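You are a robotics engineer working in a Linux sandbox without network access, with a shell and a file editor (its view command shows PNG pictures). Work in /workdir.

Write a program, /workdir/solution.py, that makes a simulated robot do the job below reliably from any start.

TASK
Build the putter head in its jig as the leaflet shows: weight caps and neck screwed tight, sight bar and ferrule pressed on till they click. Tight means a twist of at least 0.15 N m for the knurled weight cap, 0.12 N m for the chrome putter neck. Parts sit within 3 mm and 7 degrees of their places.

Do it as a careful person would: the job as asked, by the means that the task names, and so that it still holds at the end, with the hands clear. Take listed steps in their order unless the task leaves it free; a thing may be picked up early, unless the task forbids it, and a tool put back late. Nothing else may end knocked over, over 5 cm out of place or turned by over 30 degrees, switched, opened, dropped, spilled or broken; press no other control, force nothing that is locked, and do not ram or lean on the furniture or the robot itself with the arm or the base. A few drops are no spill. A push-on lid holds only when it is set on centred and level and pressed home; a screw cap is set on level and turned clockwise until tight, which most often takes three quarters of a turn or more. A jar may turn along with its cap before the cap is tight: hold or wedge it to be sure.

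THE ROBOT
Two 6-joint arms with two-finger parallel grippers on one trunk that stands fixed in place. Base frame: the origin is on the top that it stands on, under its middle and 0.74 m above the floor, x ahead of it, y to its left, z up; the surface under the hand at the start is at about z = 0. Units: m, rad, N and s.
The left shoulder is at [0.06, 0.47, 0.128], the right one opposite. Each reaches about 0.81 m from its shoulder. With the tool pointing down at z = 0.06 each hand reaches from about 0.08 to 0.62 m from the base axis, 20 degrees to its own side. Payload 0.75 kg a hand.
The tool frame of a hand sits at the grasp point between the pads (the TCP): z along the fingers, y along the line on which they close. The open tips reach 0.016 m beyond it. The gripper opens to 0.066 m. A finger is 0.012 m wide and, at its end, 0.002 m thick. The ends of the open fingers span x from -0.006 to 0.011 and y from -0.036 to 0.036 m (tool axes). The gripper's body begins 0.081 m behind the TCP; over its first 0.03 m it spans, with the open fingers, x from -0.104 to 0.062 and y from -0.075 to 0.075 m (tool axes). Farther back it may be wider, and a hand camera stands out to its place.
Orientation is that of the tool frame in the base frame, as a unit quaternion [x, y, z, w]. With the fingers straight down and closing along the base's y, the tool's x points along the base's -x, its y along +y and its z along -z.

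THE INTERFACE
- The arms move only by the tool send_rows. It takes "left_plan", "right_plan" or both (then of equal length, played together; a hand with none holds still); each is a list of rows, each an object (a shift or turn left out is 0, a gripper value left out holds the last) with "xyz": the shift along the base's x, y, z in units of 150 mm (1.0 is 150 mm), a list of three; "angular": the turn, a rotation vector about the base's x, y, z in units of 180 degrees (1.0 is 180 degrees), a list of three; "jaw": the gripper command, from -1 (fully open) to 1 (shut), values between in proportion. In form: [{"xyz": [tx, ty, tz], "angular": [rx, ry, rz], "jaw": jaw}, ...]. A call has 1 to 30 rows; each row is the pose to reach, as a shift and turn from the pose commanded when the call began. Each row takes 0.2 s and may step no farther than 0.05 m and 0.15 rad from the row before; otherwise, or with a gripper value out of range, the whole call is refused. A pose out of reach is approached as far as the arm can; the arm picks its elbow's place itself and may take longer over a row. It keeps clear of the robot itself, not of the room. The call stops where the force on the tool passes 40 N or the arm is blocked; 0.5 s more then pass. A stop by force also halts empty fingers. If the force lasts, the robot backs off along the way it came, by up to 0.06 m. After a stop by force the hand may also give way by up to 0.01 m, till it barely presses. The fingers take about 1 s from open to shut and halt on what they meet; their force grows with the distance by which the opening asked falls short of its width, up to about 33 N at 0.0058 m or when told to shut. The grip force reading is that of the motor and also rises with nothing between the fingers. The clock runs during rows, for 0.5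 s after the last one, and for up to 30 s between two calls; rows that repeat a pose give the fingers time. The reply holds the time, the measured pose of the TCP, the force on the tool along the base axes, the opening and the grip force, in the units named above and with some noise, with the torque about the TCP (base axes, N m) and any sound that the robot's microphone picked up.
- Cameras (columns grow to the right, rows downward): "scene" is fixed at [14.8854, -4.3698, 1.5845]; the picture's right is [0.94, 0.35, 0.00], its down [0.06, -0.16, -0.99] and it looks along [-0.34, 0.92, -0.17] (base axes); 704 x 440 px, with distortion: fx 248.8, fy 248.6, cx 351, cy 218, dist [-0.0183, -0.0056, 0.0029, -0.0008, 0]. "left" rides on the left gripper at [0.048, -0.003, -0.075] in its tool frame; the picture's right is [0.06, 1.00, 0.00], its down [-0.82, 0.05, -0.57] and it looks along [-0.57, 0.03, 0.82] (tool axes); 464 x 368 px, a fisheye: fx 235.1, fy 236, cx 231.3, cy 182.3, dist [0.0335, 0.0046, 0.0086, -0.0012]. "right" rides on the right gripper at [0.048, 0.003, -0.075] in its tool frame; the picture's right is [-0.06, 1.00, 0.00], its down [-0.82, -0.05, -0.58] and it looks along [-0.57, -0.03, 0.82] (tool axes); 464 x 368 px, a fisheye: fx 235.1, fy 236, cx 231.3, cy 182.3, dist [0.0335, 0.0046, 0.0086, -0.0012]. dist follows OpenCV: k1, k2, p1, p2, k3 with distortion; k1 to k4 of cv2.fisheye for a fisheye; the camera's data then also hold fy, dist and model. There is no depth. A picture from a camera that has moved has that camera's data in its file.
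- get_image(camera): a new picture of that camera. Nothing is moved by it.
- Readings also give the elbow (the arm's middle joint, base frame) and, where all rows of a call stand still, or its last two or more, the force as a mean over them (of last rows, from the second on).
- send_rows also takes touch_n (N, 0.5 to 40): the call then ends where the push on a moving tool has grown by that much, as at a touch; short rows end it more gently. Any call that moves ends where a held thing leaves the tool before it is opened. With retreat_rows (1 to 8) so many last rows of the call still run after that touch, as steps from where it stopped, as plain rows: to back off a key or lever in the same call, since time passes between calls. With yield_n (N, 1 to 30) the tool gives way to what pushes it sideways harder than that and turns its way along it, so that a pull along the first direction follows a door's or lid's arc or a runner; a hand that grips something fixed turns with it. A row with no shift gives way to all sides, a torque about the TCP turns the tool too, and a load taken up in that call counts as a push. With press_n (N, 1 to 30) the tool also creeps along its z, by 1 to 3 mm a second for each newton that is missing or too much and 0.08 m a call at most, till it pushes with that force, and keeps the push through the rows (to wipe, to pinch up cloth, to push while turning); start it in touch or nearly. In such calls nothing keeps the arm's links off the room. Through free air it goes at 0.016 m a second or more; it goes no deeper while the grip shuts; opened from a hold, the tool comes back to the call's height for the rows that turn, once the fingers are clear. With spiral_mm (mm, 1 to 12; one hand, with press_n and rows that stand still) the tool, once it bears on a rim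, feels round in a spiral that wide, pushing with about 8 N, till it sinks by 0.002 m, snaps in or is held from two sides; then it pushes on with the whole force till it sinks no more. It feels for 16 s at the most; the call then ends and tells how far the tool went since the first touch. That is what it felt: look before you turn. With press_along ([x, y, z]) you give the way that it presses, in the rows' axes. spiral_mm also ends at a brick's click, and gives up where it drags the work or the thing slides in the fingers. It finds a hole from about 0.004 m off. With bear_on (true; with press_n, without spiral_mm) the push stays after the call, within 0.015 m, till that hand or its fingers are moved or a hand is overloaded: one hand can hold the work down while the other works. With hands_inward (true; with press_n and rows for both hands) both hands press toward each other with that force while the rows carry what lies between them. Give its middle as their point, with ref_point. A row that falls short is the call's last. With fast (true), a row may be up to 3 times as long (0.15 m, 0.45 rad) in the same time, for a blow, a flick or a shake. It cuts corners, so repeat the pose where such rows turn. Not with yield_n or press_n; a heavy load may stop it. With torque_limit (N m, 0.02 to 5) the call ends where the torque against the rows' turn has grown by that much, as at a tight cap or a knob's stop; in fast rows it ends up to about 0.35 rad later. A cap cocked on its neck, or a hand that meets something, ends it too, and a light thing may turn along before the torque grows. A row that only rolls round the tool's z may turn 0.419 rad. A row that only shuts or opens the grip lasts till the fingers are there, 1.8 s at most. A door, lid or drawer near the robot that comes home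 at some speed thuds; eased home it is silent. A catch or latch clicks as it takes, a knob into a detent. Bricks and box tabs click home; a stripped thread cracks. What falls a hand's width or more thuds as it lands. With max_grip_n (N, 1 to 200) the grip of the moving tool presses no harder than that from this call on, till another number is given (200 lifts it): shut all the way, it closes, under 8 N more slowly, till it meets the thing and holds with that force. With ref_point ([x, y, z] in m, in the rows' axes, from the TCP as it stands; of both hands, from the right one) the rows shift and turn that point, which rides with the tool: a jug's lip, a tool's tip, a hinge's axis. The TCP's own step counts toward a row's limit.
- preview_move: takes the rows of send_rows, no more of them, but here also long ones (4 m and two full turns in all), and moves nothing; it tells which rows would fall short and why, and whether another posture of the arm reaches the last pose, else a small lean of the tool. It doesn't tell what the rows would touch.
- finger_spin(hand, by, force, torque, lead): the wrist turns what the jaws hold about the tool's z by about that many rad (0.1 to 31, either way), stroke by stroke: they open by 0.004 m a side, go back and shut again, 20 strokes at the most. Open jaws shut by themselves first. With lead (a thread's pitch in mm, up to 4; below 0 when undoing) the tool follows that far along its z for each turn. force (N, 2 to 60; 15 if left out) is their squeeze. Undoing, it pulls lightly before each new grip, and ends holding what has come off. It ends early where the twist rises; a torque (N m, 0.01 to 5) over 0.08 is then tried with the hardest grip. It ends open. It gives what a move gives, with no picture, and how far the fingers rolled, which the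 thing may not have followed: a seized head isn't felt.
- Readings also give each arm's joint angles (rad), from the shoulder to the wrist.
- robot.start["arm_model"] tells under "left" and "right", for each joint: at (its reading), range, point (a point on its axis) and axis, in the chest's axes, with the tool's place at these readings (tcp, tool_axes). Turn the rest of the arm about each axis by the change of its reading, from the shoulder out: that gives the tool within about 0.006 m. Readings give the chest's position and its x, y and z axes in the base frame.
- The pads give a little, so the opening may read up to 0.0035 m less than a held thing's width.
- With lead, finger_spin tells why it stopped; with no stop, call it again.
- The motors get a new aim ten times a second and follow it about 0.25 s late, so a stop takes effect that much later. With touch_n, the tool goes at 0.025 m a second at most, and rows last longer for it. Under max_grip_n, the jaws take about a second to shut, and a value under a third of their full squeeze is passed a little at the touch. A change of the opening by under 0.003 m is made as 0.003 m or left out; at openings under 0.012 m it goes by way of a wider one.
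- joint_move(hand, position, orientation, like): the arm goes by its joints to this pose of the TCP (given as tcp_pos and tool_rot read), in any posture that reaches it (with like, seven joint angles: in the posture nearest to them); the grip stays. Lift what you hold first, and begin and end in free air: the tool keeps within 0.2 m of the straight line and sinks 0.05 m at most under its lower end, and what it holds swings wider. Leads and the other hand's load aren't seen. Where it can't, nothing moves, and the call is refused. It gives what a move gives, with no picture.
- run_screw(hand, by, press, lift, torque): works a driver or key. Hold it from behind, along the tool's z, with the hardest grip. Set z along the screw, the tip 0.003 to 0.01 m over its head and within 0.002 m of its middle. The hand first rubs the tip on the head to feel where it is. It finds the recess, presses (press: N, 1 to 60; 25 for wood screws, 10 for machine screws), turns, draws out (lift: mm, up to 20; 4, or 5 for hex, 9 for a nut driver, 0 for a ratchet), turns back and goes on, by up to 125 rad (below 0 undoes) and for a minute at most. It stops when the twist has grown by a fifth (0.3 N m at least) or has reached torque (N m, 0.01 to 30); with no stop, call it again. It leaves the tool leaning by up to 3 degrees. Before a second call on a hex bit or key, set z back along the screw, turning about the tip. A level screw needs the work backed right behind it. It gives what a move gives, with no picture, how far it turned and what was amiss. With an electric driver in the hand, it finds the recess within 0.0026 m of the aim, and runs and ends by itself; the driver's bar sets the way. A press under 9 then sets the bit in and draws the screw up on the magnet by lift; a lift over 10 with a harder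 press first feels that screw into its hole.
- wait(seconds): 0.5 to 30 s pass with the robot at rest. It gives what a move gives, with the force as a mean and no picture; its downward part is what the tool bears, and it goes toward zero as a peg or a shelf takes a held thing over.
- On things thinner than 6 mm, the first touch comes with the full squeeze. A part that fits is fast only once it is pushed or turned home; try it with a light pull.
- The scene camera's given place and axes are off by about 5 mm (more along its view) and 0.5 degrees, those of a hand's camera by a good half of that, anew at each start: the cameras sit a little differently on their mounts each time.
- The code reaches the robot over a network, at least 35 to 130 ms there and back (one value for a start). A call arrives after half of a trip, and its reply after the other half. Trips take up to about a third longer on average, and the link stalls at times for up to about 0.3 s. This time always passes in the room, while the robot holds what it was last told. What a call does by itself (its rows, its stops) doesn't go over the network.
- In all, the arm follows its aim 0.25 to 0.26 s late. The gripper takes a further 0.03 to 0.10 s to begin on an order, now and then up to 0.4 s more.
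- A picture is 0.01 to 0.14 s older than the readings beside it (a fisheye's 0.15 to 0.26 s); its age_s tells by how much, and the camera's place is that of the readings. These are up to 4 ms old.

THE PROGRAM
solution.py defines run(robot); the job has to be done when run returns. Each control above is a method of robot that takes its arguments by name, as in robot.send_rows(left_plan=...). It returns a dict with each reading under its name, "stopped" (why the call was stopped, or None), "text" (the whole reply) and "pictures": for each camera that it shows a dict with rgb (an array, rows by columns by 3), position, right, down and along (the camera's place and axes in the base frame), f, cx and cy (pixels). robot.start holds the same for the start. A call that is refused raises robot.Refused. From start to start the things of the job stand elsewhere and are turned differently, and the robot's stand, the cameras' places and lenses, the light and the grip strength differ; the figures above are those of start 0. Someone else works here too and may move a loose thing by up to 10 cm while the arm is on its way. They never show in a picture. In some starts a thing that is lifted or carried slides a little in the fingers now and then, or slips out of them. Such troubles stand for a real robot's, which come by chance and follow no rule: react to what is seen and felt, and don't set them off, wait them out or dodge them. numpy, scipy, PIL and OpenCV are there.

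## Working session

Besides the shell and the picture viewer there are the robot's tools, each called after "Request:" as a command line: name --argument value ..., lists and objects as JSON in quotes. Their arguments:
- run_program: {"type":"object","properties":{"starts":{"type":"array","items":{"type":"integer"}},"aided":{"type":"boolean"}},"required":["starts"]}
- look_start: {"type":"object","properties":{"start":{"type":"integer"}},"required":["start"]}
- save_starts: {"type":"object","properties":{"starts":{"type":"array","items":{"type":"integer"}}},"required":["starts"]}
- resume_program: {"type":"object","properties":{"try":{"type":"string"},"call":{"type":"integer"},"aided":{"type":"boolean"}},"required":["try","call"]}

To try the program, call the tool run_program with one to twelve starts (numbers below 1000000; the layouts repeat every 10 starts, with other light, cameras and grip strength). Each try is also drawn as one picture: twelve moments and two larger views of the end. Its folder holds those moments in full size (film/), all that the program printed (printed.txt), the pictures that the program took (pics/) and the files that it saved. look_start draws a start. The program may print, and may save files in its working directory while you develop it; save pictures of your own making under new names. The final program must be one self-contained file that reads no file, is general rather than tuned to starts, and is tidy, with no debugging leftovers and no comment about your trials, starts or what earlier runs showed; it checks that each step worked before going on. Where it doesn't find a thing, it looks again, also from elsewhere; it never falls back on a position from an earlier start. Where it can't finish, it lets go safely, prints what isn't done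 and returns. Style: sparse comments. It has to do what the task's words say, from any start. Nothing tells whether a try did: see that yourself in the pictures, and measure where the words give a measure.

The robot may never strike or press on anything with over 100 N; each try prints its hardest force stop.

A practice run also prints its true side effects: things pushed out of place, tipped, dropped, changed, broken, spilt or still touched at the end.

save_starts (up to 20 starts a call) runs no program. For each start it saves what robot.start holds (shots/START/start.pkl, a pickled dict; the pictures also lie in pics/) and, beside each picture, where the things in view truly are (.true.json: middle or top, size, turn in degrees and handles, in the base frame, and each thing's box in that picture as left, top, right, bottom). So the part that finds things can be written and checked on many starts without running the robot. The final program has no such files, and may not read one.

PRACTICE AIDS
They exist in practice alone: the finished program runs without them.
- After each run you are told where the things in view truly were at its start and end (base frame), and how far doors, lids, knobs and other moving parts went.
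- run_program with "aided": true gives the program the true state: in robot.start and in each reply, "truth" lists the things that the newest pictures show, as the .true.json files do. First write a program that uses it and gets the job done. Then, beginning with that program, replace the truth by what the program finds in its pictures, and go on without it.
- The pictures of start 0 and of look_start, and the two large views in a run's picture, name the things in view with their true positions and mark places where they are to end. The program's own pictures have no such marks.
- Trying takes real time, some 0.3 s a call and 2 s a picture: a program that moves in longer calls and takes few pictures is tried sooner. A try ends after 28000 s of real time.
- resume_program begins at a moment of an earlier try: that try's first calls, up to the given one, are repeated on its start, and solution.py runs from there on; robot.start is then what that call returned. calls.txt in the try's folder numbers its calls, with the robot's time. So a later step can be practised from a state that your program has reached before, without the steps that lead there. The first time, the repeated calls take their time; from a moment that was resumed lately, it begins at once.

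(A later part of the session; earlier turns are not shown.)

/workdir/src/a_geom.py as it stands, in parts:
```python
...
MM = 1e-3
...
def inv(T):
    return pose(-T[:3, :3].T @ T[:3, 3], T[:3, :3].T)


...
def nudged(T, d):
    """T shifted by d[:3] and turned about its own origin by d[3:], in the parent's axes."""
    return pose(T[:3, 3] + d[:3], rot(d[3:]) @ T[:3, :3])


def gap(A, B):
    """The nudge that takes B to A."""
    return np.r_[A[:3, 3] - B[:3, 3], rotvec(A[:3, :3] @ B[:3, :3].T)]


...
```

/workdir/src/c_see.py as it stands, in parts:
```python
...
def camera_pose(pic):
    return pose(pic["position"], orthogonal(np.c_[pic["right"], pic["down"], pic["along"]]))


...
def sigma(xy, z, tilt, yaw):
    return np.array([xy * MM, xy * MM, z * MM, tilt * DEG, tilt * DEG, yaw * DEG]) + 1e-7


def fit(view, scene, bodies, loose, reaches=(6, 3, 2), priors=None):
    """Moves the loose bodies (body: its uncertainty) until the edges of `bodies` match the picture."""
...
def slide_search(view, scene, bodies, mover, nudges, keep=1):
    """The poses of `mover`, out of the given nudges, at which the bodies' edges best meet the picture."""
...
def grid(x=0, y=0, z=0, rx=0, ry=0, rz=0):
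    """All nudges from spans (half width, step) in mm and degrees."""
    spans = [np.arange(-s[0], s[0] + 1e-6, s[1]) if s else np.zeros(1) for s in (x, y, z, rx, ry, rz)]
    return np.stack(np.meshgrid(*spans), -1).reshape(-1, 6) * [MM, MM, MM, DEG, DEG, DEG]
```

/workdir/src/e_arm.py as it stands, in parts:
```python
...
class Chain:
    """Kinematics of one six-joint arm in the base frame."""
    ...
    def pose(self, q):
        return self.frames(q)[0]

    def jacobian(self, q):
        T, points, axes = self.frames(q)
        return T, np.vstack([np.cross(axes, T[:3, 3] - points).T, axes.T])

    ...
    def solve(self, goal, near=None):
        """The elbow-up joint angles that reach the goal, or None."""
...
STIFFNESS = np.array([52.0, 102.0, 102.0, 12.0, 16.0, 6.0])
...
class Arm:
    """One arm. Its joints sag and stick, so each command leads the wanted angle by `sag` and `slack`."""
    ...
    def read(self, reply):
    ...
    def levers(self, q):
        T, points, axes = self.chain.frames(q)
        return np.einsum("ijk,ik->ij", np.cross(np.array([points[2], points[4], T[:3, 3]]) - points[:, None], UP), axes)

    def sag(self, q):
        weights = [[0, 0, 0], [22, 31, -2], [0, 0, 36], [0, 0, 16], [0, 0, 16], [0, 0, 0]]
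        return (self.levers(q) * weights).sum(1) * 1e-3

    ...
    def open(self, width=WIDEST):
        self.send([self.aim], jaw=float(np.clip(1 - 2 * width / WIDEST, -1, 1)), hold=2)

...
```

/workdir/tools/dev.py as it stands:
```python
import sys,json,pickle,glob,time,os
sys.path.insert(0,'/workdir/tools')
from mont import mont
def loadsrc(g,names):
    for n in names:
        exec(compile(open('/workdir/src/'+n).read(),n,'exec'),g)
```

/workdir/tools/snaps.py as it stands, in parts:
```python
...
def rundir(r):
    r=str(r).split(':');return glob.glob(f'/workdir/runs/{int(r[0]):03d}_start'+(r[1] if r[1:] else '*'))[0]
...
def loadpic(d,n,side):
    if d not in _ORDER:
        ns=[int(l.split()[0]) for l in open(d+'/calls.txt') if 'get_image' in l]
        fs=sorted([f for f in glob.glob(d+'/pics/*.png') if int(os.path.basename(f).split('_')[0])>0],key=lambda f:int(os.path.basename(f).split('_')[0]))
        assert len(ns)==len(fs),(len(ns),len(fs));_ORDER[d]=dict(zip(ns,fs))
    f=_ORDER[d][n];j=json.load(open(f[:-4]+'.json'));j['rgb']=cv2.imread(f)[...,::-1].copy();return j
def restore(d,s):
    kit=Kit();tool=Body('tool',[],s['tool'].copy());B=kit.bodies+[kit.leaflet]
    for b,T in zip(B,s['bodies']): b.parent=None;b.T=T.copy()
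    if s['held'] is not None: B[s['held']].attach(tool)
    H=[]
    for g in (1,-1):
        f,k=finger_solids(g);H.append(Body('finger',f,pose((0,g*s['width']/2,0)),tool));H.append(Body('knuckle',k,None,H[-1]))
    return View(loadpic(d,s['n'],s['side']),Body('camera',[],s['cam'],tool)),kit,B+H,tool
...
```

View /workdir/runs/010_start3/film.png

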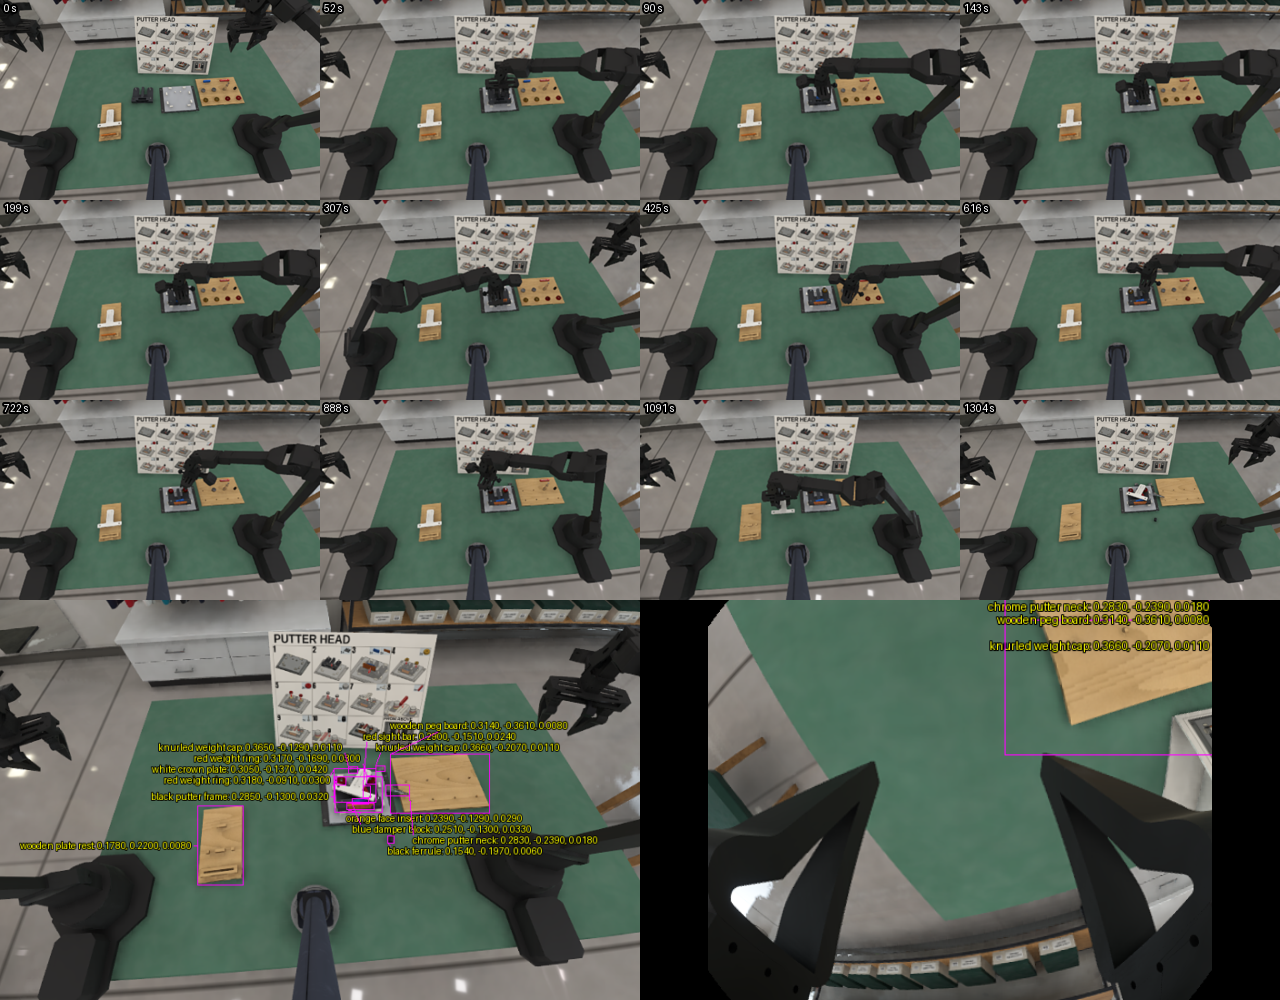

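```bash
cd /workdir && python3 tools/snaps.py 10:3 44,57r,284,509r,531r,540r,778r,782r,820r,825r,856r,861r 4 1 0 0 464 368 && grep -E "press|spin|plan " runs/010_start3/notes.txt | cut -c1-200; cat runs/010_start3/pics/000_right.json
```

```text
#2 plan frame right lean 0 cost 2.55 True (305.4 56.8 23.1 y-3.9 t0.0) (271.7 -133.2 37.1 y-0.2 t0.0)
#22  in hand vs plan [0.71 0.01 0.94 | 0.16 -0.59 -0.09]
#42 plan damper right lean 0 cost 1.54 True (371.9 -306.7 32.1 y90.2 t0.0) (246.3 -130.1 52.3 y89.8 t0.2)
#53  in hand vs plan [0.05 -0.19 0.74 | 0.11 0.44 0.17]
#150 plan face insert left lean 20 cost 4.71 True (101.0 213.9 40.8 y-86.9 t20.0) (235.5 -129.8 53.9 y-90.2 t19.8)
#159  in hand vs plan [0.09 -0.06 -1.71 | 0.19 -0.45 -0.23]
#280 plan brass ring right lean 0 cost 1.04 True (254.3 -333.6 26.6 y30.2 t0.0) (315.2 -170.6 38.7 y29.8 t0.2)
#290  in hand vs plan [-0.27 -0.51 0.25 | 0.14 0.07 -0.93]
#307 plan brass ring right lean 0 cost 1.14 True (253.1 -272.6 26.6 y60.2 t0.0) (314.4 -91.6 38.9 y59.8 t0.2)
#317  in hand vs plan [0.88 0.10 -0.62 | 0.04 -0.10 -0.84]
#438 plan red ring right lean 0 cost 1.12 True (255.2 -454.9 26.6 y0.2 t0.0) (314.2 -169.7 46.7 y59.8 t0.2)
#450  in hand vs plan [-0.36 -0.06 0.64 | -0.59 1.03 0.03]
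#469 plan red ring right lean 0 cost 1.16 True (254.6 -393.6 26.6 y30.2 t0.0) (314.4 -91.7 46.9 y59.8 t0.2)
#479  in hand vs plan [-0.53 -0.34 0.05 | 0.35 1.16 -0.73]
#498 plan weight cap right lean 0 cost 0.92 True (311.7 -274.7 27.1 y30.2 t0.0) (312.8 -172.0 54.2 y59.8 t0.2)
#509  in hand vs plan [0.26 -0.25 0.16 | 0.32 -0.01 -0.35]
#532 REPLY finger_spin the grip shut on nothing | fingers rolled: 2.793 / strokes: 2 / stopped: the grip shut on nothing
#532 spin [2.78 -7.70 -0.84 | 2.44 -1.47 176.45] 0.00 [0.04 0.   0.01]
#533 REPLY finger_spin the jaws are shut, and hold nothing | fingers rolled: 0.0 / strokes: 0 / stopped: the jaws are shut, and hold nothing
#533 spin [-0.08 -0.08 -0.16 | -0.02 0.02 0.00] 0.00 [0.02 0.04 0.01]
#535 plan weight cap right lean 0 cost 0.89 True (312.0 -334.7 27.1 y30.2 t0.0) (313.0 -94.0 54.4 y59.8 t0.2)
#546  in hand vs plan [0.14 -0.50 -1.47 | -0.76 1.10 -0.14]
#680 REPLY finger_spin the grip shut on nothing | fingers rolled: 2.618 / strokes: 2 / stopped: the grip shut on nothing
#680 spin [-4.35 -11.14 -2.81 | -10.88 -20.34 -172.89] 4.80 [-0.12 -0.01  0.03]
#681 REPLY finger_spin the grip shut on nothing | fingers rolled: 0.017 / strokes: 1 / stopped: the grip shut on nothing
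#681 spin [4.62 -7.23 -17.03 | -1.32 0.31 -1.47] 38.70 [-0.23 -0.22  0.12]
#683 plan crown plate left lean 0 cost 5.55 False (177.8 215.0 33.1 y3.1 t0.0) (226.7 59.9 17.1 y-0.2 t0.0)
#695  in hand vs plan [0.09 -0.04 -0.22 | 0.13 -0.85 0.05]
#726 plan crown plate right lean 0 cost 1.36 True (228.8 57.8 16.8 y-1.3 t0.8) (273.6 -132.9 52.3 y-0.2 t0.2)
#751  in hand vs plan [-0.46 -8.52 20.24 | 4.65 2.70 0.86]
#774 plan sight bar right lean 0 cost 2.45 True (372.3 -411.7 28.6 y90.2 t0.0) (294.6 -133.0 60.8 y-0.2 t0.2)
#782  in hand vs plan [0.19 -0.20 -2.05 | 0.59 2.38 0.29]
#810 press 10 [0.69 -0.54 7.74 | -2.93 -1.02 -0.16] [ 1.7  0.5 11.9] 8.80
#811 press 20 [-0.50 -0.02 7.27 | -2.75 -0.71 -0.13] [ 1.7  0.3 21.8] 8.80
#812 press 28 [-3.17 1.20 6.79 | -2.29 -0.02 -0.02] [ 2.2  0.3 30.5] 8.80
#816 plan neck right lean 0 cost 0.39 True (312.2 -394.7 38.1 y30.2 t0.0) (246.8 -177.9 70.1 y59.8 t0.2)
#825  in hand vs plan [0.79 -0.67 0.05 | 0.26 0.47 -0.69]
#846 REPLY finger_spin the grip shut on nothing | stops so far: 2, the hardest at 41 N / fingers rolled: 2.618 / strokes: 2 / stopped: the grip shut on nothing
#846 spin [-0.46 -12.84 -10.56 | -1.24 2.41 -174.40] 0.00 [-0.03  0.04  0.03]
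#847 REPLY finger_spin the jaws are shut, and hold nothing | stops so far: 2, the hardest at 41 N / fingers rolled: 0.0 / strokes: 0 / stopped: the jaws are shut, and hold nothing
#847 spin [-0.23 -0.29 -0.23 | -0.03 0.02 0.00] 0.00 [-0.06  0.06  0.04]
#851 plan ferrule right lean 0 cost 0.66 True (315.2 -454.7 29.1 y0.2 t0.0) (248.1 -175.6 103.1 y59.8 t0.2)
#861  in hand vs plan [-2.31 -0.39 1.32 | 0.70 -0.93 -0.19]
#875 press 10 [3.16 5.58 -31.71 | -0.14 0.13 0.07] [ 0.5 -0.5 17.2] 12.50
#876 press 20 [3.82 5.70 -39.38 | -0.65 0.05 0.24] [-2.2 -0.7 18.7] 11.90
#877 press 28 [3.51 7.81 -49.46 | -0.93 0.16 0.31] [-1.8 -5.4 30.9] 11.90
{"position": [0.2773, -0.3386, 0.3717], "right": [0.0583, 0.9983, -0.0069], "down": [0.8257, -0.0444, 0.5623], "along": [0.561, -0.0385, -0.8269], "f": 235.1, "cx": 231.3, "cy": 182.3, "fy": 236.0, "dist": [0.0335, 0.0046, 0.0086, -0.0012], "model": "fisheye", "age_s": 0.206}
```

View /workdir/view/a.png

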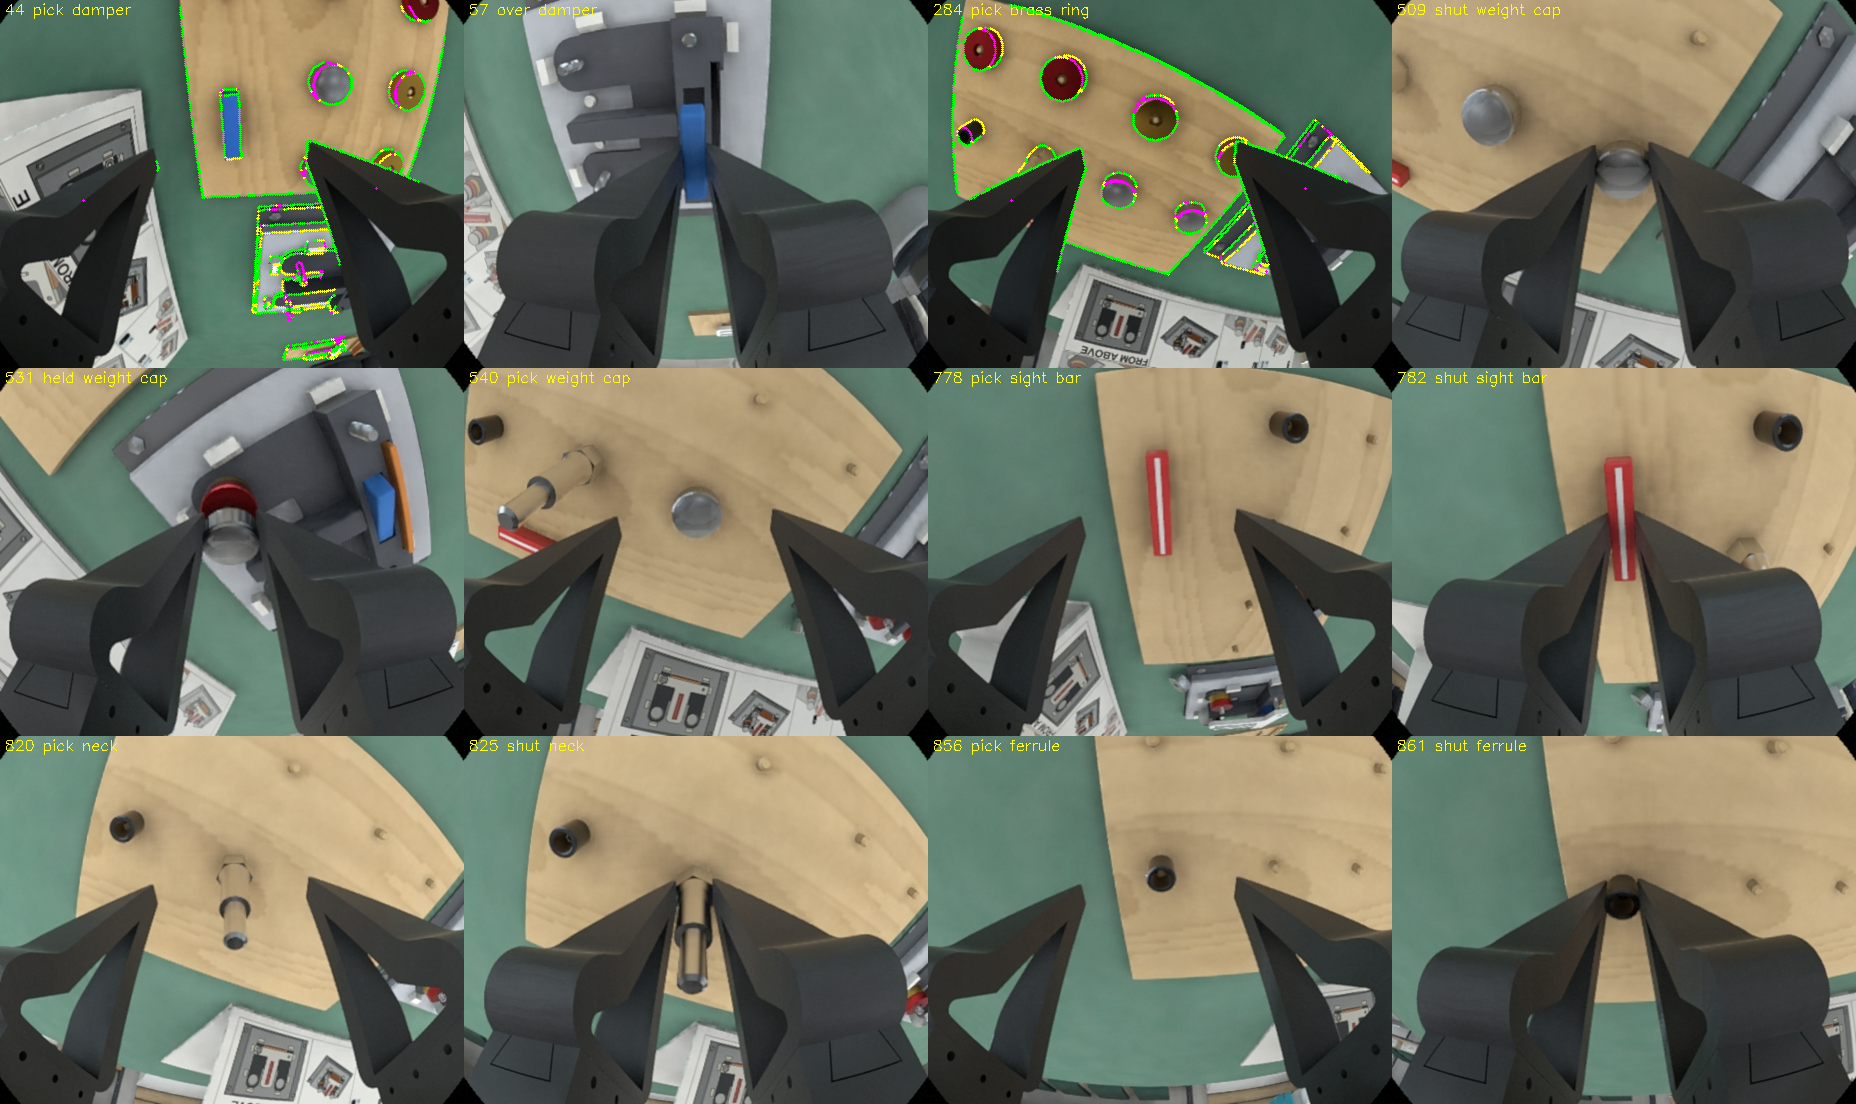

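```bash
cd /workdir && cat tools/jlog.py; cat > tools/tlead.py <<'EOF'
import sys;sys.path.insert(0,'/workdir/tools')
from snaps import *
np.set_printoptions(suppress=True,linewidth=200,precision=2)
L=pickle.load(open(rundir(sys.argv[1])+'/log.pkl','rb'));st=L['start']
for side in('right','left'):
    a=Arm(None,side,st);C=a.chain.pose(a.aim);aim=a.aim;X=[];Y=[];S=[];Q=[]
    for n,(name,k,r) in enumerate(L['calls']):
        if name=='get_image': continue
        if name!='send_rows' or r['stopped']:
            print(n,name,r['stopped']);break
        if side+'_plan' not in k: continue
        row=k[side+'_plan'][-1];C=nudged(C,np.r_[np.array(row['xyz'])*.15,np.array(row['angular'])*np.pi])
        a.read(r);aim=a.chain.solve(C,a.q)
        if aim is None: continue
        T,J=a.chain.jacobian(a.q);X.append(J.T@np.r_[a.force,a.torque]);Y.append(aim-a.q);S.append(a.levers(a.q));Q.append(a.sag(a.q))
    X,Y,S,Q=map(np.array,(X,Y,S,Q));print(side,len(X))
    for j in range(6):
        A=np.c_[X[:,j],Q[:,j],np.ones(len(X))];c=np.linalg.lstsq(A,Y[:,j],rcond=None)[0]
        print(j,'K',round(-1/c[0],1),'sag',c[1].round(2),'const',(c[2]*1e3).round(1),'rms',((A@c-Y[:,j]).std()*1e3).round(1),'raw',((Y-Q)[:,j].std()*1e3).round(1),'model',((Y-Q+X/STIFFNESS)[:,j].std()*1e3).round(1),((Y-Q+X/STIFFNESS)[:,j].mean()*1e3).round(1))
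EOF
python3 tools/tlead.py 10:3; python3 tools/tlead.py 10:4; grep -h REPLY runs/00[89]*/notes.txt | cut -c1-330 | head -5
```

```text
import sys;sys.path.insert(0,'/workdir/tools')
from dev import *
loadsrc(globals(),['a_geom.py','b_models.py','c_see.py','d_find.py','e_arm.py'])
np.set_printoptions(suppress=True,linewidth=200,precision=1)
def series(run):
    d=glob.glob(f'/workdir/runs/{int(run):03d}_*')[0];s=d.split('start')[-1]
    L=pickle.load(open(d+'/log.pkl','rb'));st=L.get('start') or pickle.load(open(f'/workdir/shots/{s}/start.pkl','rb'))
    out=[]
    for side in('left','right'):
        a=Arm(None,side,st);C=a.chain.pose(a.aim);qc=a.aim
        for n,(name,k,r) in enumerate(L['calls'],1):
            if side+'_plan' not in k and k.get('hand')!=side: continue
            q0=a.q;a.read(r);c0=qc;cs=[]
            if name=='send_rows' and not r['stopped']:
                for row in k[side+'_plan']:
                    P=nudged(C,np.r_[np.array(row.get('xyz',[0,0,0]))*.15,np.array(row.get('angular',[0,0,0]))*np.pi]);x=a.chain.solve(P,qc);qc=qc if x is None else x;cs.append(qc)
                C=P
            else: qc=a.q+a.sag(a.q);C=a.chain.pose(qc)
            out.append(dict(n=n,side=side,q=a.q,dq=a.q-q0,qc=qc,dc=qc-c0,e=qc-a.q-a.sag(a.q),play=a.play(a.q),cs=cs,c0=c0,k=k,r=r))
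    return sorted(out,key=lambda o:o['n'])
if __name__=='__main__':
    f=lambda v:' '.join('%6.1f'%(x*1e3) for x in v)
    for o in series(sys.argv[1]):
        if any(int(a.split('-')[0])<=o['n']<=int(a.split('-')[1]) for a in sys.argv[2:]):
            print('%3d'%o['n'],'dc',f(o['dc']),' dq',f(o['dq']),' e',f(o['e']),len(o['cs']))
531 finger_spin the grip shut on nothing
right 338
0 K 245.2 sag 0.0 const -0.7 rms 2.7 raw 2.9 model 4.6 -0.9
1 K 176.1 sag 0.76 const -3.9 rms 7.0 raw 9.3 model 8.4 0.5
2 K 321.3 sag 2.63 const 13.8 rms 5.7 raw 7.1 model 10.3 -0.9
3 K 111.1 sag -22.26 const 4.8 rms 2.8 raw 3.2 model 10.8 0.1
4 K 1584.0 sag 3.65 const 0.1 rms 4.1 raw 4.1 model 49.5 0.2
5 K 37.8 sag 0.0 const 0.1 rms 3.1 raw 3.5 model 8.6 -0.3
531 finger_spin the grip shut on nothing
left 121
0 K 1341.4 sag 0.0 const -0.6 rms 1.8 raw 1.8 model 7.6 -0.7
1 K 177.7 sag 0.82 const -8.4 rms 10.2 raw 12.8 model 11.8 -3.6
2 K 699.1 sag 0.79 const 4.4 rms 4.9 raw 5.5 model 15.3 6.4
3 K 164.0 sag 0.06 const 2.7 rms 3.1 raw 3.2 model 10.2 1.6
4 K 1217.2 sag 1.57 const -4.7 rms 5.0 raw 5.1 model 79.9 -15.4
5 K 39.3 sag 0.0 const -2.8 rms 3.5 raw 3.7 model 7.4 -3.1
15 send_rows stopped in row 3 (right hand): the force on the tool passed its limit at 41 N (the readings are from after the stop); the commanded pose is now the measured one
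right 12
0 K 154.4 sag 0.0 const 2.2 rms 3.7 raw 5.8 model 9.6 0.7
1 K 219.4 sag 1.25 const 1.2 rms 10.6 raw 35.7 model 41.3 -52.7
2 K 366.7 sag -8.36 const -96.1 rms 5.6 raw 12.3 model 26.3 -22.4
3 K 56.2 sag 18.29 const 8.0 rms 2.0 raw 8.9 model 38.6 -36.4
4 K -13226.5 sag 3.43 const -6.2 rms 4.6 raw 4.6 model 106.6 16.1
5 K 23.0 sag 0.0 const 0.3 rms 2.8 raw 5.7 model 14.1 -0.1
15 send_rows stopped in row 3 (right hand): the force on the tool passed its limit at 41 N (the readings are from after the stop); the commanded pose is now the measured one
left 1
0 K 260.6 sag 0.0 const -9.9 rms 0.0 raw 0.0 model 0.0 -4.0
1 K -575.6 sag 0.0 const -16.2 rms 0.0 raw 0.0 model 0.0 -9.3
2 K -346.9 sag 0.0 const -1.6 rms 0.0 raw 0.0 model 0.0 -14.2
3 K -461.8 sag -0.0 const 6.2 rms 0.0 raw 0.0 model 0.0 36.1
4 K 4654.7 sag 0.0 const 0.2 rms 0.0 raw 0.0 model 0.0 -64.7
5 K 1025.6 sag 0.0 const -12.3 rms 0.0 raw 0.0 model 0.0 0.7grep: runs/00[89]*/notes.txt: No such file or directory
```

```bash
cd /workdir && python3 - <<'EOF'
import pickle,glob,numpy as np
for d in sorted(glob.glob('runs/00[4-9]*')):
    try: L=pickle.load(open(d+'/log.pkl','rb'))
    except Exception as e: print(d,e);continue
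    for n,(name,k,r) in enumerate(L['calls'],1):
        if r.get('stopped'):
            print(d,n,name,r['stopped'],len(k.get('right_plan',[])))
            if 'left the' in r['stopped']:
                print(r['text']);print(k)
                for m in range(n-3,n+3):
                    nm,kk,rr=L['calls'][m-1]
                    print(m,nm,rr.get('time'),rr.get('right_tcp_pos'),rr.get('right_gripper_width'),[np.round(np.array(x['xyz'])*150,1) for x in kk.get('right_plan',[])[-1:]])
EOF
grep -E "^#(1[0-9]|2[0-9]|[0-9]) " runs/010_start4/notes.txt | cut -c1-160 | head -20
```

```text
#0 survey jig 0.82 (282.5 -121.2 0.0 y-89.8 t0.0)
#0 survey frame 0.69 (306.4 70.6 0.0 y-89.1 t0.0)
#0 survey peg board 0.80 (250.9 -370.8 0.0 y-87.7 t0.0)
#0 survey plate rest 0.71 (198.2 229.4 0.0 y-89.0 t0.0)
#0 route right 0 58.00 83.00
#1 route left 0 23.41 48.41
#2 plan frame right lean 12 cost 3.82 True (293.7 70.4 24.4 y0.9 t12.0) (274.8 -121.2 38.4 y0.2 t12.0)
#2 route right 0.06 4.00 17.34
#4 orient right frame 0.59 [1.73 11.12 0.05 | -0.22 -0.23 -0.37]
#6 orient right frame 0.10 [-1.33 -2.55 0.32 | 0.65 1.84 -1.20]
#16 REPLY send_rows stopped in row 3 (right hand): the force on the tool passed its limit at 41 N (the readings are from after the stop); the commanded pose is 
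#17 REPLY send_rows None | stops so far: 1, the hardest at 41 N
#18 REPLY send_rows None | stops so far: 1, the hardest at 41 N
#19 REPLY send_rows None | stops so far: 1, the hardest at 41 N
#20 REPLY send_rows None | stops so far: 1, the hardest at 41 N
#21 REPLY send_rows None | stops so far: 1, the hardest at 41 N
#22 REPLY send_rows None | stops so far: 1, the hardest at 41 N
#23 REPLY send_rows None | stops so far: 1, the hardest at 41 N
#24 REPLY send_rows None | stops so far: 1, the hardest at 41 N
#24  steer 15 [-3.45 -0.77  0.  ] 14.19 [-0.04  0.28  0.19]Traceback (most recent call last):
  File "<stdin>", line 5, in <module>
TypeError: list indices must be integers or slices, not str
```

```bash
cd /workdir && python3 - <<'EOF'
import pickle,glob,numpy as np
for d in sorted(glob.glob('runs/00[4-9]*')):
    try: L=pickle.load(open(d+'/log.pkl','rb'))
    except Exception as e: print(d,e);continue
    if not isinstance(L,dict): continue
    for n,(name,k,r) in enumerate(L['calls'],1):
        if r.get('stopped'):
            print(d,n,name,r['stopped'],len(k.get('right_plan',[])))
            if 'left the' in r['stopped']:
                for m in range(n-3,n+3):
                    nm,kk,rr=L['calls'][m-1]
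                    print(m,nm,rr.get('time'),rr.get('right_tcp_pos'),rr.get('right_gripper_width'),[np.round(np.array(x['xyz'])*150,1) for x in kk.get('right_plan',[])[-1:]])
EOF
python3 tools/snaps.py 10:4 4,6 2 1 0 0 464 368
```

```text
runs/008_start6 133 send_rows stopped in row 7 (right hand): the held thing left the tool; the commanded pose is now the measured one 12
130 get_image None None None []
131 send_rows 189.5 [0.2559, -0.3364, 0.042] 0.0231 [array([ 1.2,  0.5, 18.9])]
132 send_rows 191.1 [0.2549, -0.3378, 0.0757] 0.0231 [array([-0.3, -1. , 33.9])]
133 send_rows 193.4 [0.2992, -0.2573, 0.0877] 0.0 [array([ 63.6, 171.8,   8.1])]Traceback (most recent call last):
  File "<stdin>", line 11, in <module>
IndexError: list index out of range
```

View /workdir/view/a.png

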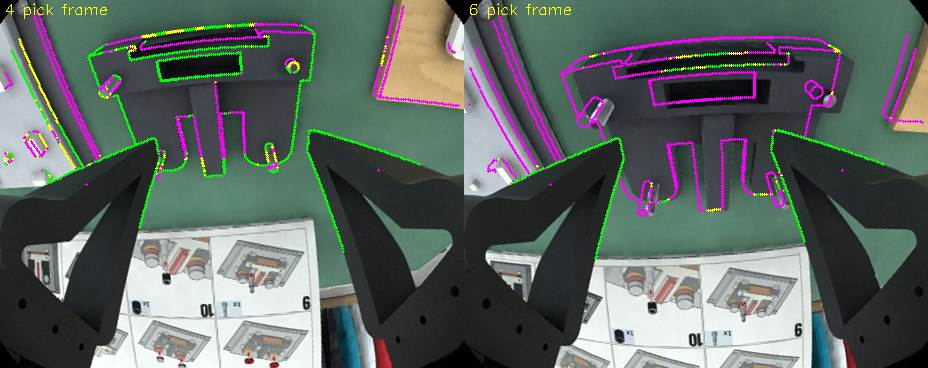

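```bash
cd /workdir && cat > /tmp/t4.py <<'EOF'
import sys;sys.path.insert(0,'/workdir/tools')
from snaps import *
np.set_printoptions(suppress=True,linewidth=200,precision=1)
d=rundir('10:4');L=pickle.load(open(d+'/log.pkl','rb'));S={s['n']:s for s in L['snaps']}
tr={t['name']:t for t in json.load(open('/workdir/shots/4/pics/000_scene.true.json'))['things']}
print(tr['black putter frame'],tr['wooden plate rest'])
for n in range(3,8):
    nm,k,r=L['calls'][n-1];print(n,nm,r.get('time'),r.get('right_tcp_pos'),r.get('right_tool_rot'),len(k.get('right_plan',[])))
for n in (4,6):
    v,kit,scene,tool=restore(d,S[n]);pic=loadpic(d,n,'right')
    told=camera_pose(pic)@inv(camera_pose(L['start']['pictures']['right']))@Chain(L['start'],'right').tool
    print('told',told[:3,3]/MM,pic['age_s'])
    tool.T=slide_search(v,scene,[kit.frame],tool,grid(x=(15,1.5),y=(15,1.5)))[0]
    print(fit(v,scene,[kit.frame],{tool:sigma(8,8,3,3)},(8,5,3,2))[kit.frame],gap(tool.T,told)*[1e3,1e3,1e3,57,57,57])
    for b in (kit.jig,kit.rest):
        h=b.T;b.T=slide_search(v,scene,[b],b,grid(x=(24,2),y=(24,2)))[0];print(b.name,fit(v,scene,[b],{b:sigma(8,0,0,3)},(8,5,3,2))[b],gap(b.T,h)*[1e3,1e3,1e3,57,57,57])
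EOF
python3 /tmp/t4.py
```

```text
{'name': 'black putter frame', 'centre': [0.303, 0.06, 0.018], 'size': [0.112, 0.1, 0.035], 'yaw': -89.0, 'tilt': 0, 'foot_top_z': [0.0, 0.035], 'box': [234, 170, 293, 221]} {'name': 'wooden plate rest', 'centre': [0.197, 0.217, 0.008], 'size': [0.1, 0.19, 0.016], 'yaw': -89.0, 'tilt': 0, 'foot_top_z': [0.0, 0.016], 'box': [165, 210, 226, 311]}
3 send_rows 19.3 [0.2919, 0.0736, 0.0705] [-0.011, 0.994, 0.006, 0.107] 30
4 get_image None None None 0
5 send_rows 21.5 [0.2898, 0.0496, 0.0413] [-0.007, 0.995, -0.001, 0.101] 6
6 get_image None None None 0
7 send_rows 23.3 [0.2898, 0.0495, 0.0416] [-0.006, 0.995, 0.0, 0.1] 3
told [292.   73.6  70.6] 0.189
(np.float64(0.6036434444598294), np.float64(267.5425848195852)) [ 1.5 11.1 -0.1 -0.2 -0.3 -0.4]
jig (np.float64(0.6114046945015683), np.float64(245.01394950147198)) [-0.4  3.  -0.  -0.  -0.  -0.5]
plate rest (np.float64(0.8033064041646009), np.float64(93.58328214568762)) [ 2.4 -1.5 -0.   0.   0.  -0.4]
told [290.   49.6  41.5] 0.206
(np.float64(0.6108867624127723), np.float64(258.7408715033708)) [ 1.8 11.  -0.1 -0.1 -0.1 -0.4]
jig (np.float64(0.5739426304913033), np.float64(197.82401571590904)) [-0.5  3.4 -0.  -0.   0.  -0.6]
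plate rest (np.float64(0.6990777261605701), np.float64(65.04612715024066)) [ 2.2 -1.3 -0.   0.   0.  -0.4]
```

```bash
cd /workdir && python3 tools/calib4.py 1 | awk 'NR%6==1 || /rms/' | cut -c1-190; cat > /tmp/t5.py <<'EOF'
import sys;sys.path.insert(0,'/workdir/tools')
from snaps import *
np.set_printoptions(suppress=True,linewidth=200,precision=2)
for s in (3,4,6,10):
    st=pickle.load(open(f'/workdir/shots/{s}/start.pkl','rb'))
    print(s,st['right_tcp_pos'],st['left_tcp_pos'],st['right_joint angles'],st['chest position'], st['pictures']['scene']['position'],st['pictures']['scene']['along'])
print(st.keys())
EOF
python3 /tmp/t5.py
```

```text
4 frame pick [1.13 0.97 0.54 0.01 1.63 1.2 ] [ 34.5  -3.5  14.1 -69.  -27.2 -30.3] [-4.45  5.55 -1.77 -0.79 -3.99  3.53]
38 jig held [0.96 0.32 1.8  0.09 1.05 1.01] [ 35.1  -1.8  -1.5 -66.8 -10.5 -33. ] [-0.93  3.19  0.52 -1.09 -3.19  5.86]
59 jig over [ 1.04  0.25  1.78  0.04  1.17 -0.46] [ 34.8  -8.    8.5 -70.1 -21.6 -32.7] [ 0.3   1.97  0.61 -0.66 -3.65  5.65]
150 jig free [ 1.04  0.22  1.76  0.05  1.21 -0.47] [ 32.4  -6.4   5.1 -65.7 -18.5 -34.6] [ 0.73  2.06  0.83 -0.65 -3.5   5.32]
298 jig over [0.82 0.27 1.78 0.09 1.12 0.36] [ 39.1 -11.7  12.3 -75.3 -24.8 -24. ] [-0.95  1.97  0.71 -1.48 -3.82  5.56]
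321 jig over [ 0.94  0.42  1.47  0.07  1.26 -0.03] [ 34.1 -11.8  14.4 -69.9 -26.6 -31.8] [-1.26  2.38  0.87 -1.02 -3.94  4.99]
434 jig held [ 0.95  0.48  1.53  0.06  1.15 -0.02] [ 30.2   0.2  -1.6 -62.9 -12.1 -39.1] [-0.46  3.51 -0.01 -1.16 -3.13  5.49]
456 jig over [ 0.84  0.23  1.83  0.06  1.07 -0.14] [ 30.3  -1.4  -3.8 -62.7  -7.  -37.5] [ 0.88  2.55  1.38 -1.57 -2.93  5.53]
479 peg b shut [ 0.34 -0.19  2.53  0.08  0.81 -0.12] [ 41.   -9.1   7.5 -69.7 -15.5 -18.6] [ 0.86 -1.12  0.02 -2.35 -1.97  6.17]
500 peg b pick [0.63 0.04 2.08 0.07 1.04 0.17] [ 36.1  -7.4   7.6 -68.8 -20.2 -28.4] [ 1.15  0.67  0.09 -1.97 -3.    5.71]
531 jig held [ 0.83  0.25  1.83  0.07  1.06 -0.15] [ 30.5  -0.7  -2.5 -63.3  -8.2 -38. ] [ 0.6   2.25  0.53 -1.58 -2.88  5.66]
782 peg b shut [ 0.16  0.12  2.15  0.08  0.89 -1.36] [ 31.4  -8.8  10.6 -72.6 -20.2 -31.2] [ 0.43 -1.11  0.02 -2.95 -1.66  6.23]
861 peg b shut [ 0.04 -0.06  2.38  0.07  0.83  0.1 ] [ 34.7 -12.6  11.3 -69.6 -15.  -33.2] [-0.66 -1.25  0.53 -2.88 -1.15  6.58]
right 0 [ 33.51  -5.31   5.66 -67.28 -17.31 -32.45   0.     0.     0.     0.     0.     0.  ] rms [0.87 0.69 0.8  0.13 0.24 0.12]
right 1 [ 33.54 -14.26  27.2  -65.68 -15.95 -32.42   0.    -0.62   2.34  -9.96 -15.59   0.  ] rms [0.74 0.76 0.45 0.13 0.23 0.12]
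    jig 40 [0.22 0.17 0.22 0.01 0.04 0.06] [0.59 0.5  0.36 0.14 0.27 0.06]
163 jig over [ 1.22  0.81  0.77  0.16  1.23 -0.35] [  3.6   0.   -6.6 -20.3   7.9 -40.2] [ 1.27  0.84  1.28  0.4  -1.86 -2.45]
276 jig held [ 1.24  0.8   0.96  0.16  1.02 -0.34] [  8.8   2.   -8.8 -34.7   9.9 -29.8] [ 0.14  0.31  0.46  0.79 -2.41 -2.54]
left 0 [  6.1   -3.86   2.38 -28.04   2.83 -38.17   0.     0.     0.     0.     0.     0.  ] rms [0.44 0.72 0.56 0.16 0.25 0.14]
    jig 8 [ 0.12 -0.84  0.25  0.06  0.06  0.1 ] [0.44 0.16 0.49 0.11 0.29 0.07]
left 1 [  5.82   0.85   3.43 -30.5    4.35 -38.27  -0.     0.17   0.28   8.97   0.12   0.  ] rms [0.43 0.68 0.49 0.15 0.25 0.12]
3 [0.323, -0.341, 0.2953] [0.3966, 0.4688, 0.2885] [0.456, -0.187, 0.0, 1.553, 0.002, 1.796, 0.454] [-0.0001, -0.0, 0.1281] [-0.09 -0.01  0.65] [ 0.5  -0.04 -0.87]
4 [0.301, -0.3823, 0.2946] [0.2876, -0.0035, 0.2114] [0.349, -0.307, 0.0, 1.667, -0.002, 1.798, 0.347] [-0.0, -0.0001, 0.128] [-0.1  -0.02  0.64] [ 0.41 -0.12 -0.9 ]
6 [0.2529, -0.3706, 0.2674] [0.3959, 0.4687, 0.2598] [0.476, -0.45, 0.0, 1.876, 0.0, 1.73, 0.475] [0.0, -0.0001, 0.1279] [-0.11 -0.02  0.64] [ 0.34 -0.15 -0.93]
10 [0.3284, -0.1266, 0.2134] [0.3661, 0.2018, 0.214] [0.908, 0.281, 0.0, 1.244, 0.0, 1.635, 0.901] [0.0001, -0.0002, 0.1278] [-0.08 -0.02  0.66] [ 0.6  -0.12 -0.79]
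dict_keys(['stopped', 'text', 'time', 'left_tcp_pos', 'left_tool_rot', 'left_ft_force', 'left_wrist_torque', 'left_gripper_width', 'left_gripper_force', 'left_joint angles', 'left_elbow', 'right_tcp_pos', 'right_tool_rot', 'right_ft_force', 'right_wrist_torque', 'right_gripper_width', 'right_gripper_force', 'right_joint angles', 'right_elbow', 'chest position', 'chest axes', 'head pan, tilt', 'pictures', 'arm_model'])
```

```bash
cd /workdir && python3 tools/snaps.py 10:3 153,153r,155r,687,687r,689r 3 2 60 0 400 230; python3 - <<'EOF'
import pickle
L=pickle.load(open('/workdir/runs/010_start3/log.pkl','rb'))
print([(s['n'],s['tag']) for s in L['snaps'] if 683<s['n']<775])
EOF
```

```text
[(687, 'pick crown plate'), (689, 'pick crown plate'), (695, 'shut crown plate'), (699, 'over crown plate'), (701, 'over crown plate'), (703, 'over crown plate'), (722, 'held crown plate'), (726, 'free crown plate'), (729, 'pick crown plate'), (731, 'pick crown plate'), (751, 'shut crown plate'), (755, 'over crown plate'), (757, 'over crown plate'), (759, 'over crown plate'), (770, 'held crown plate'), (774, 'free crown plate')]
```

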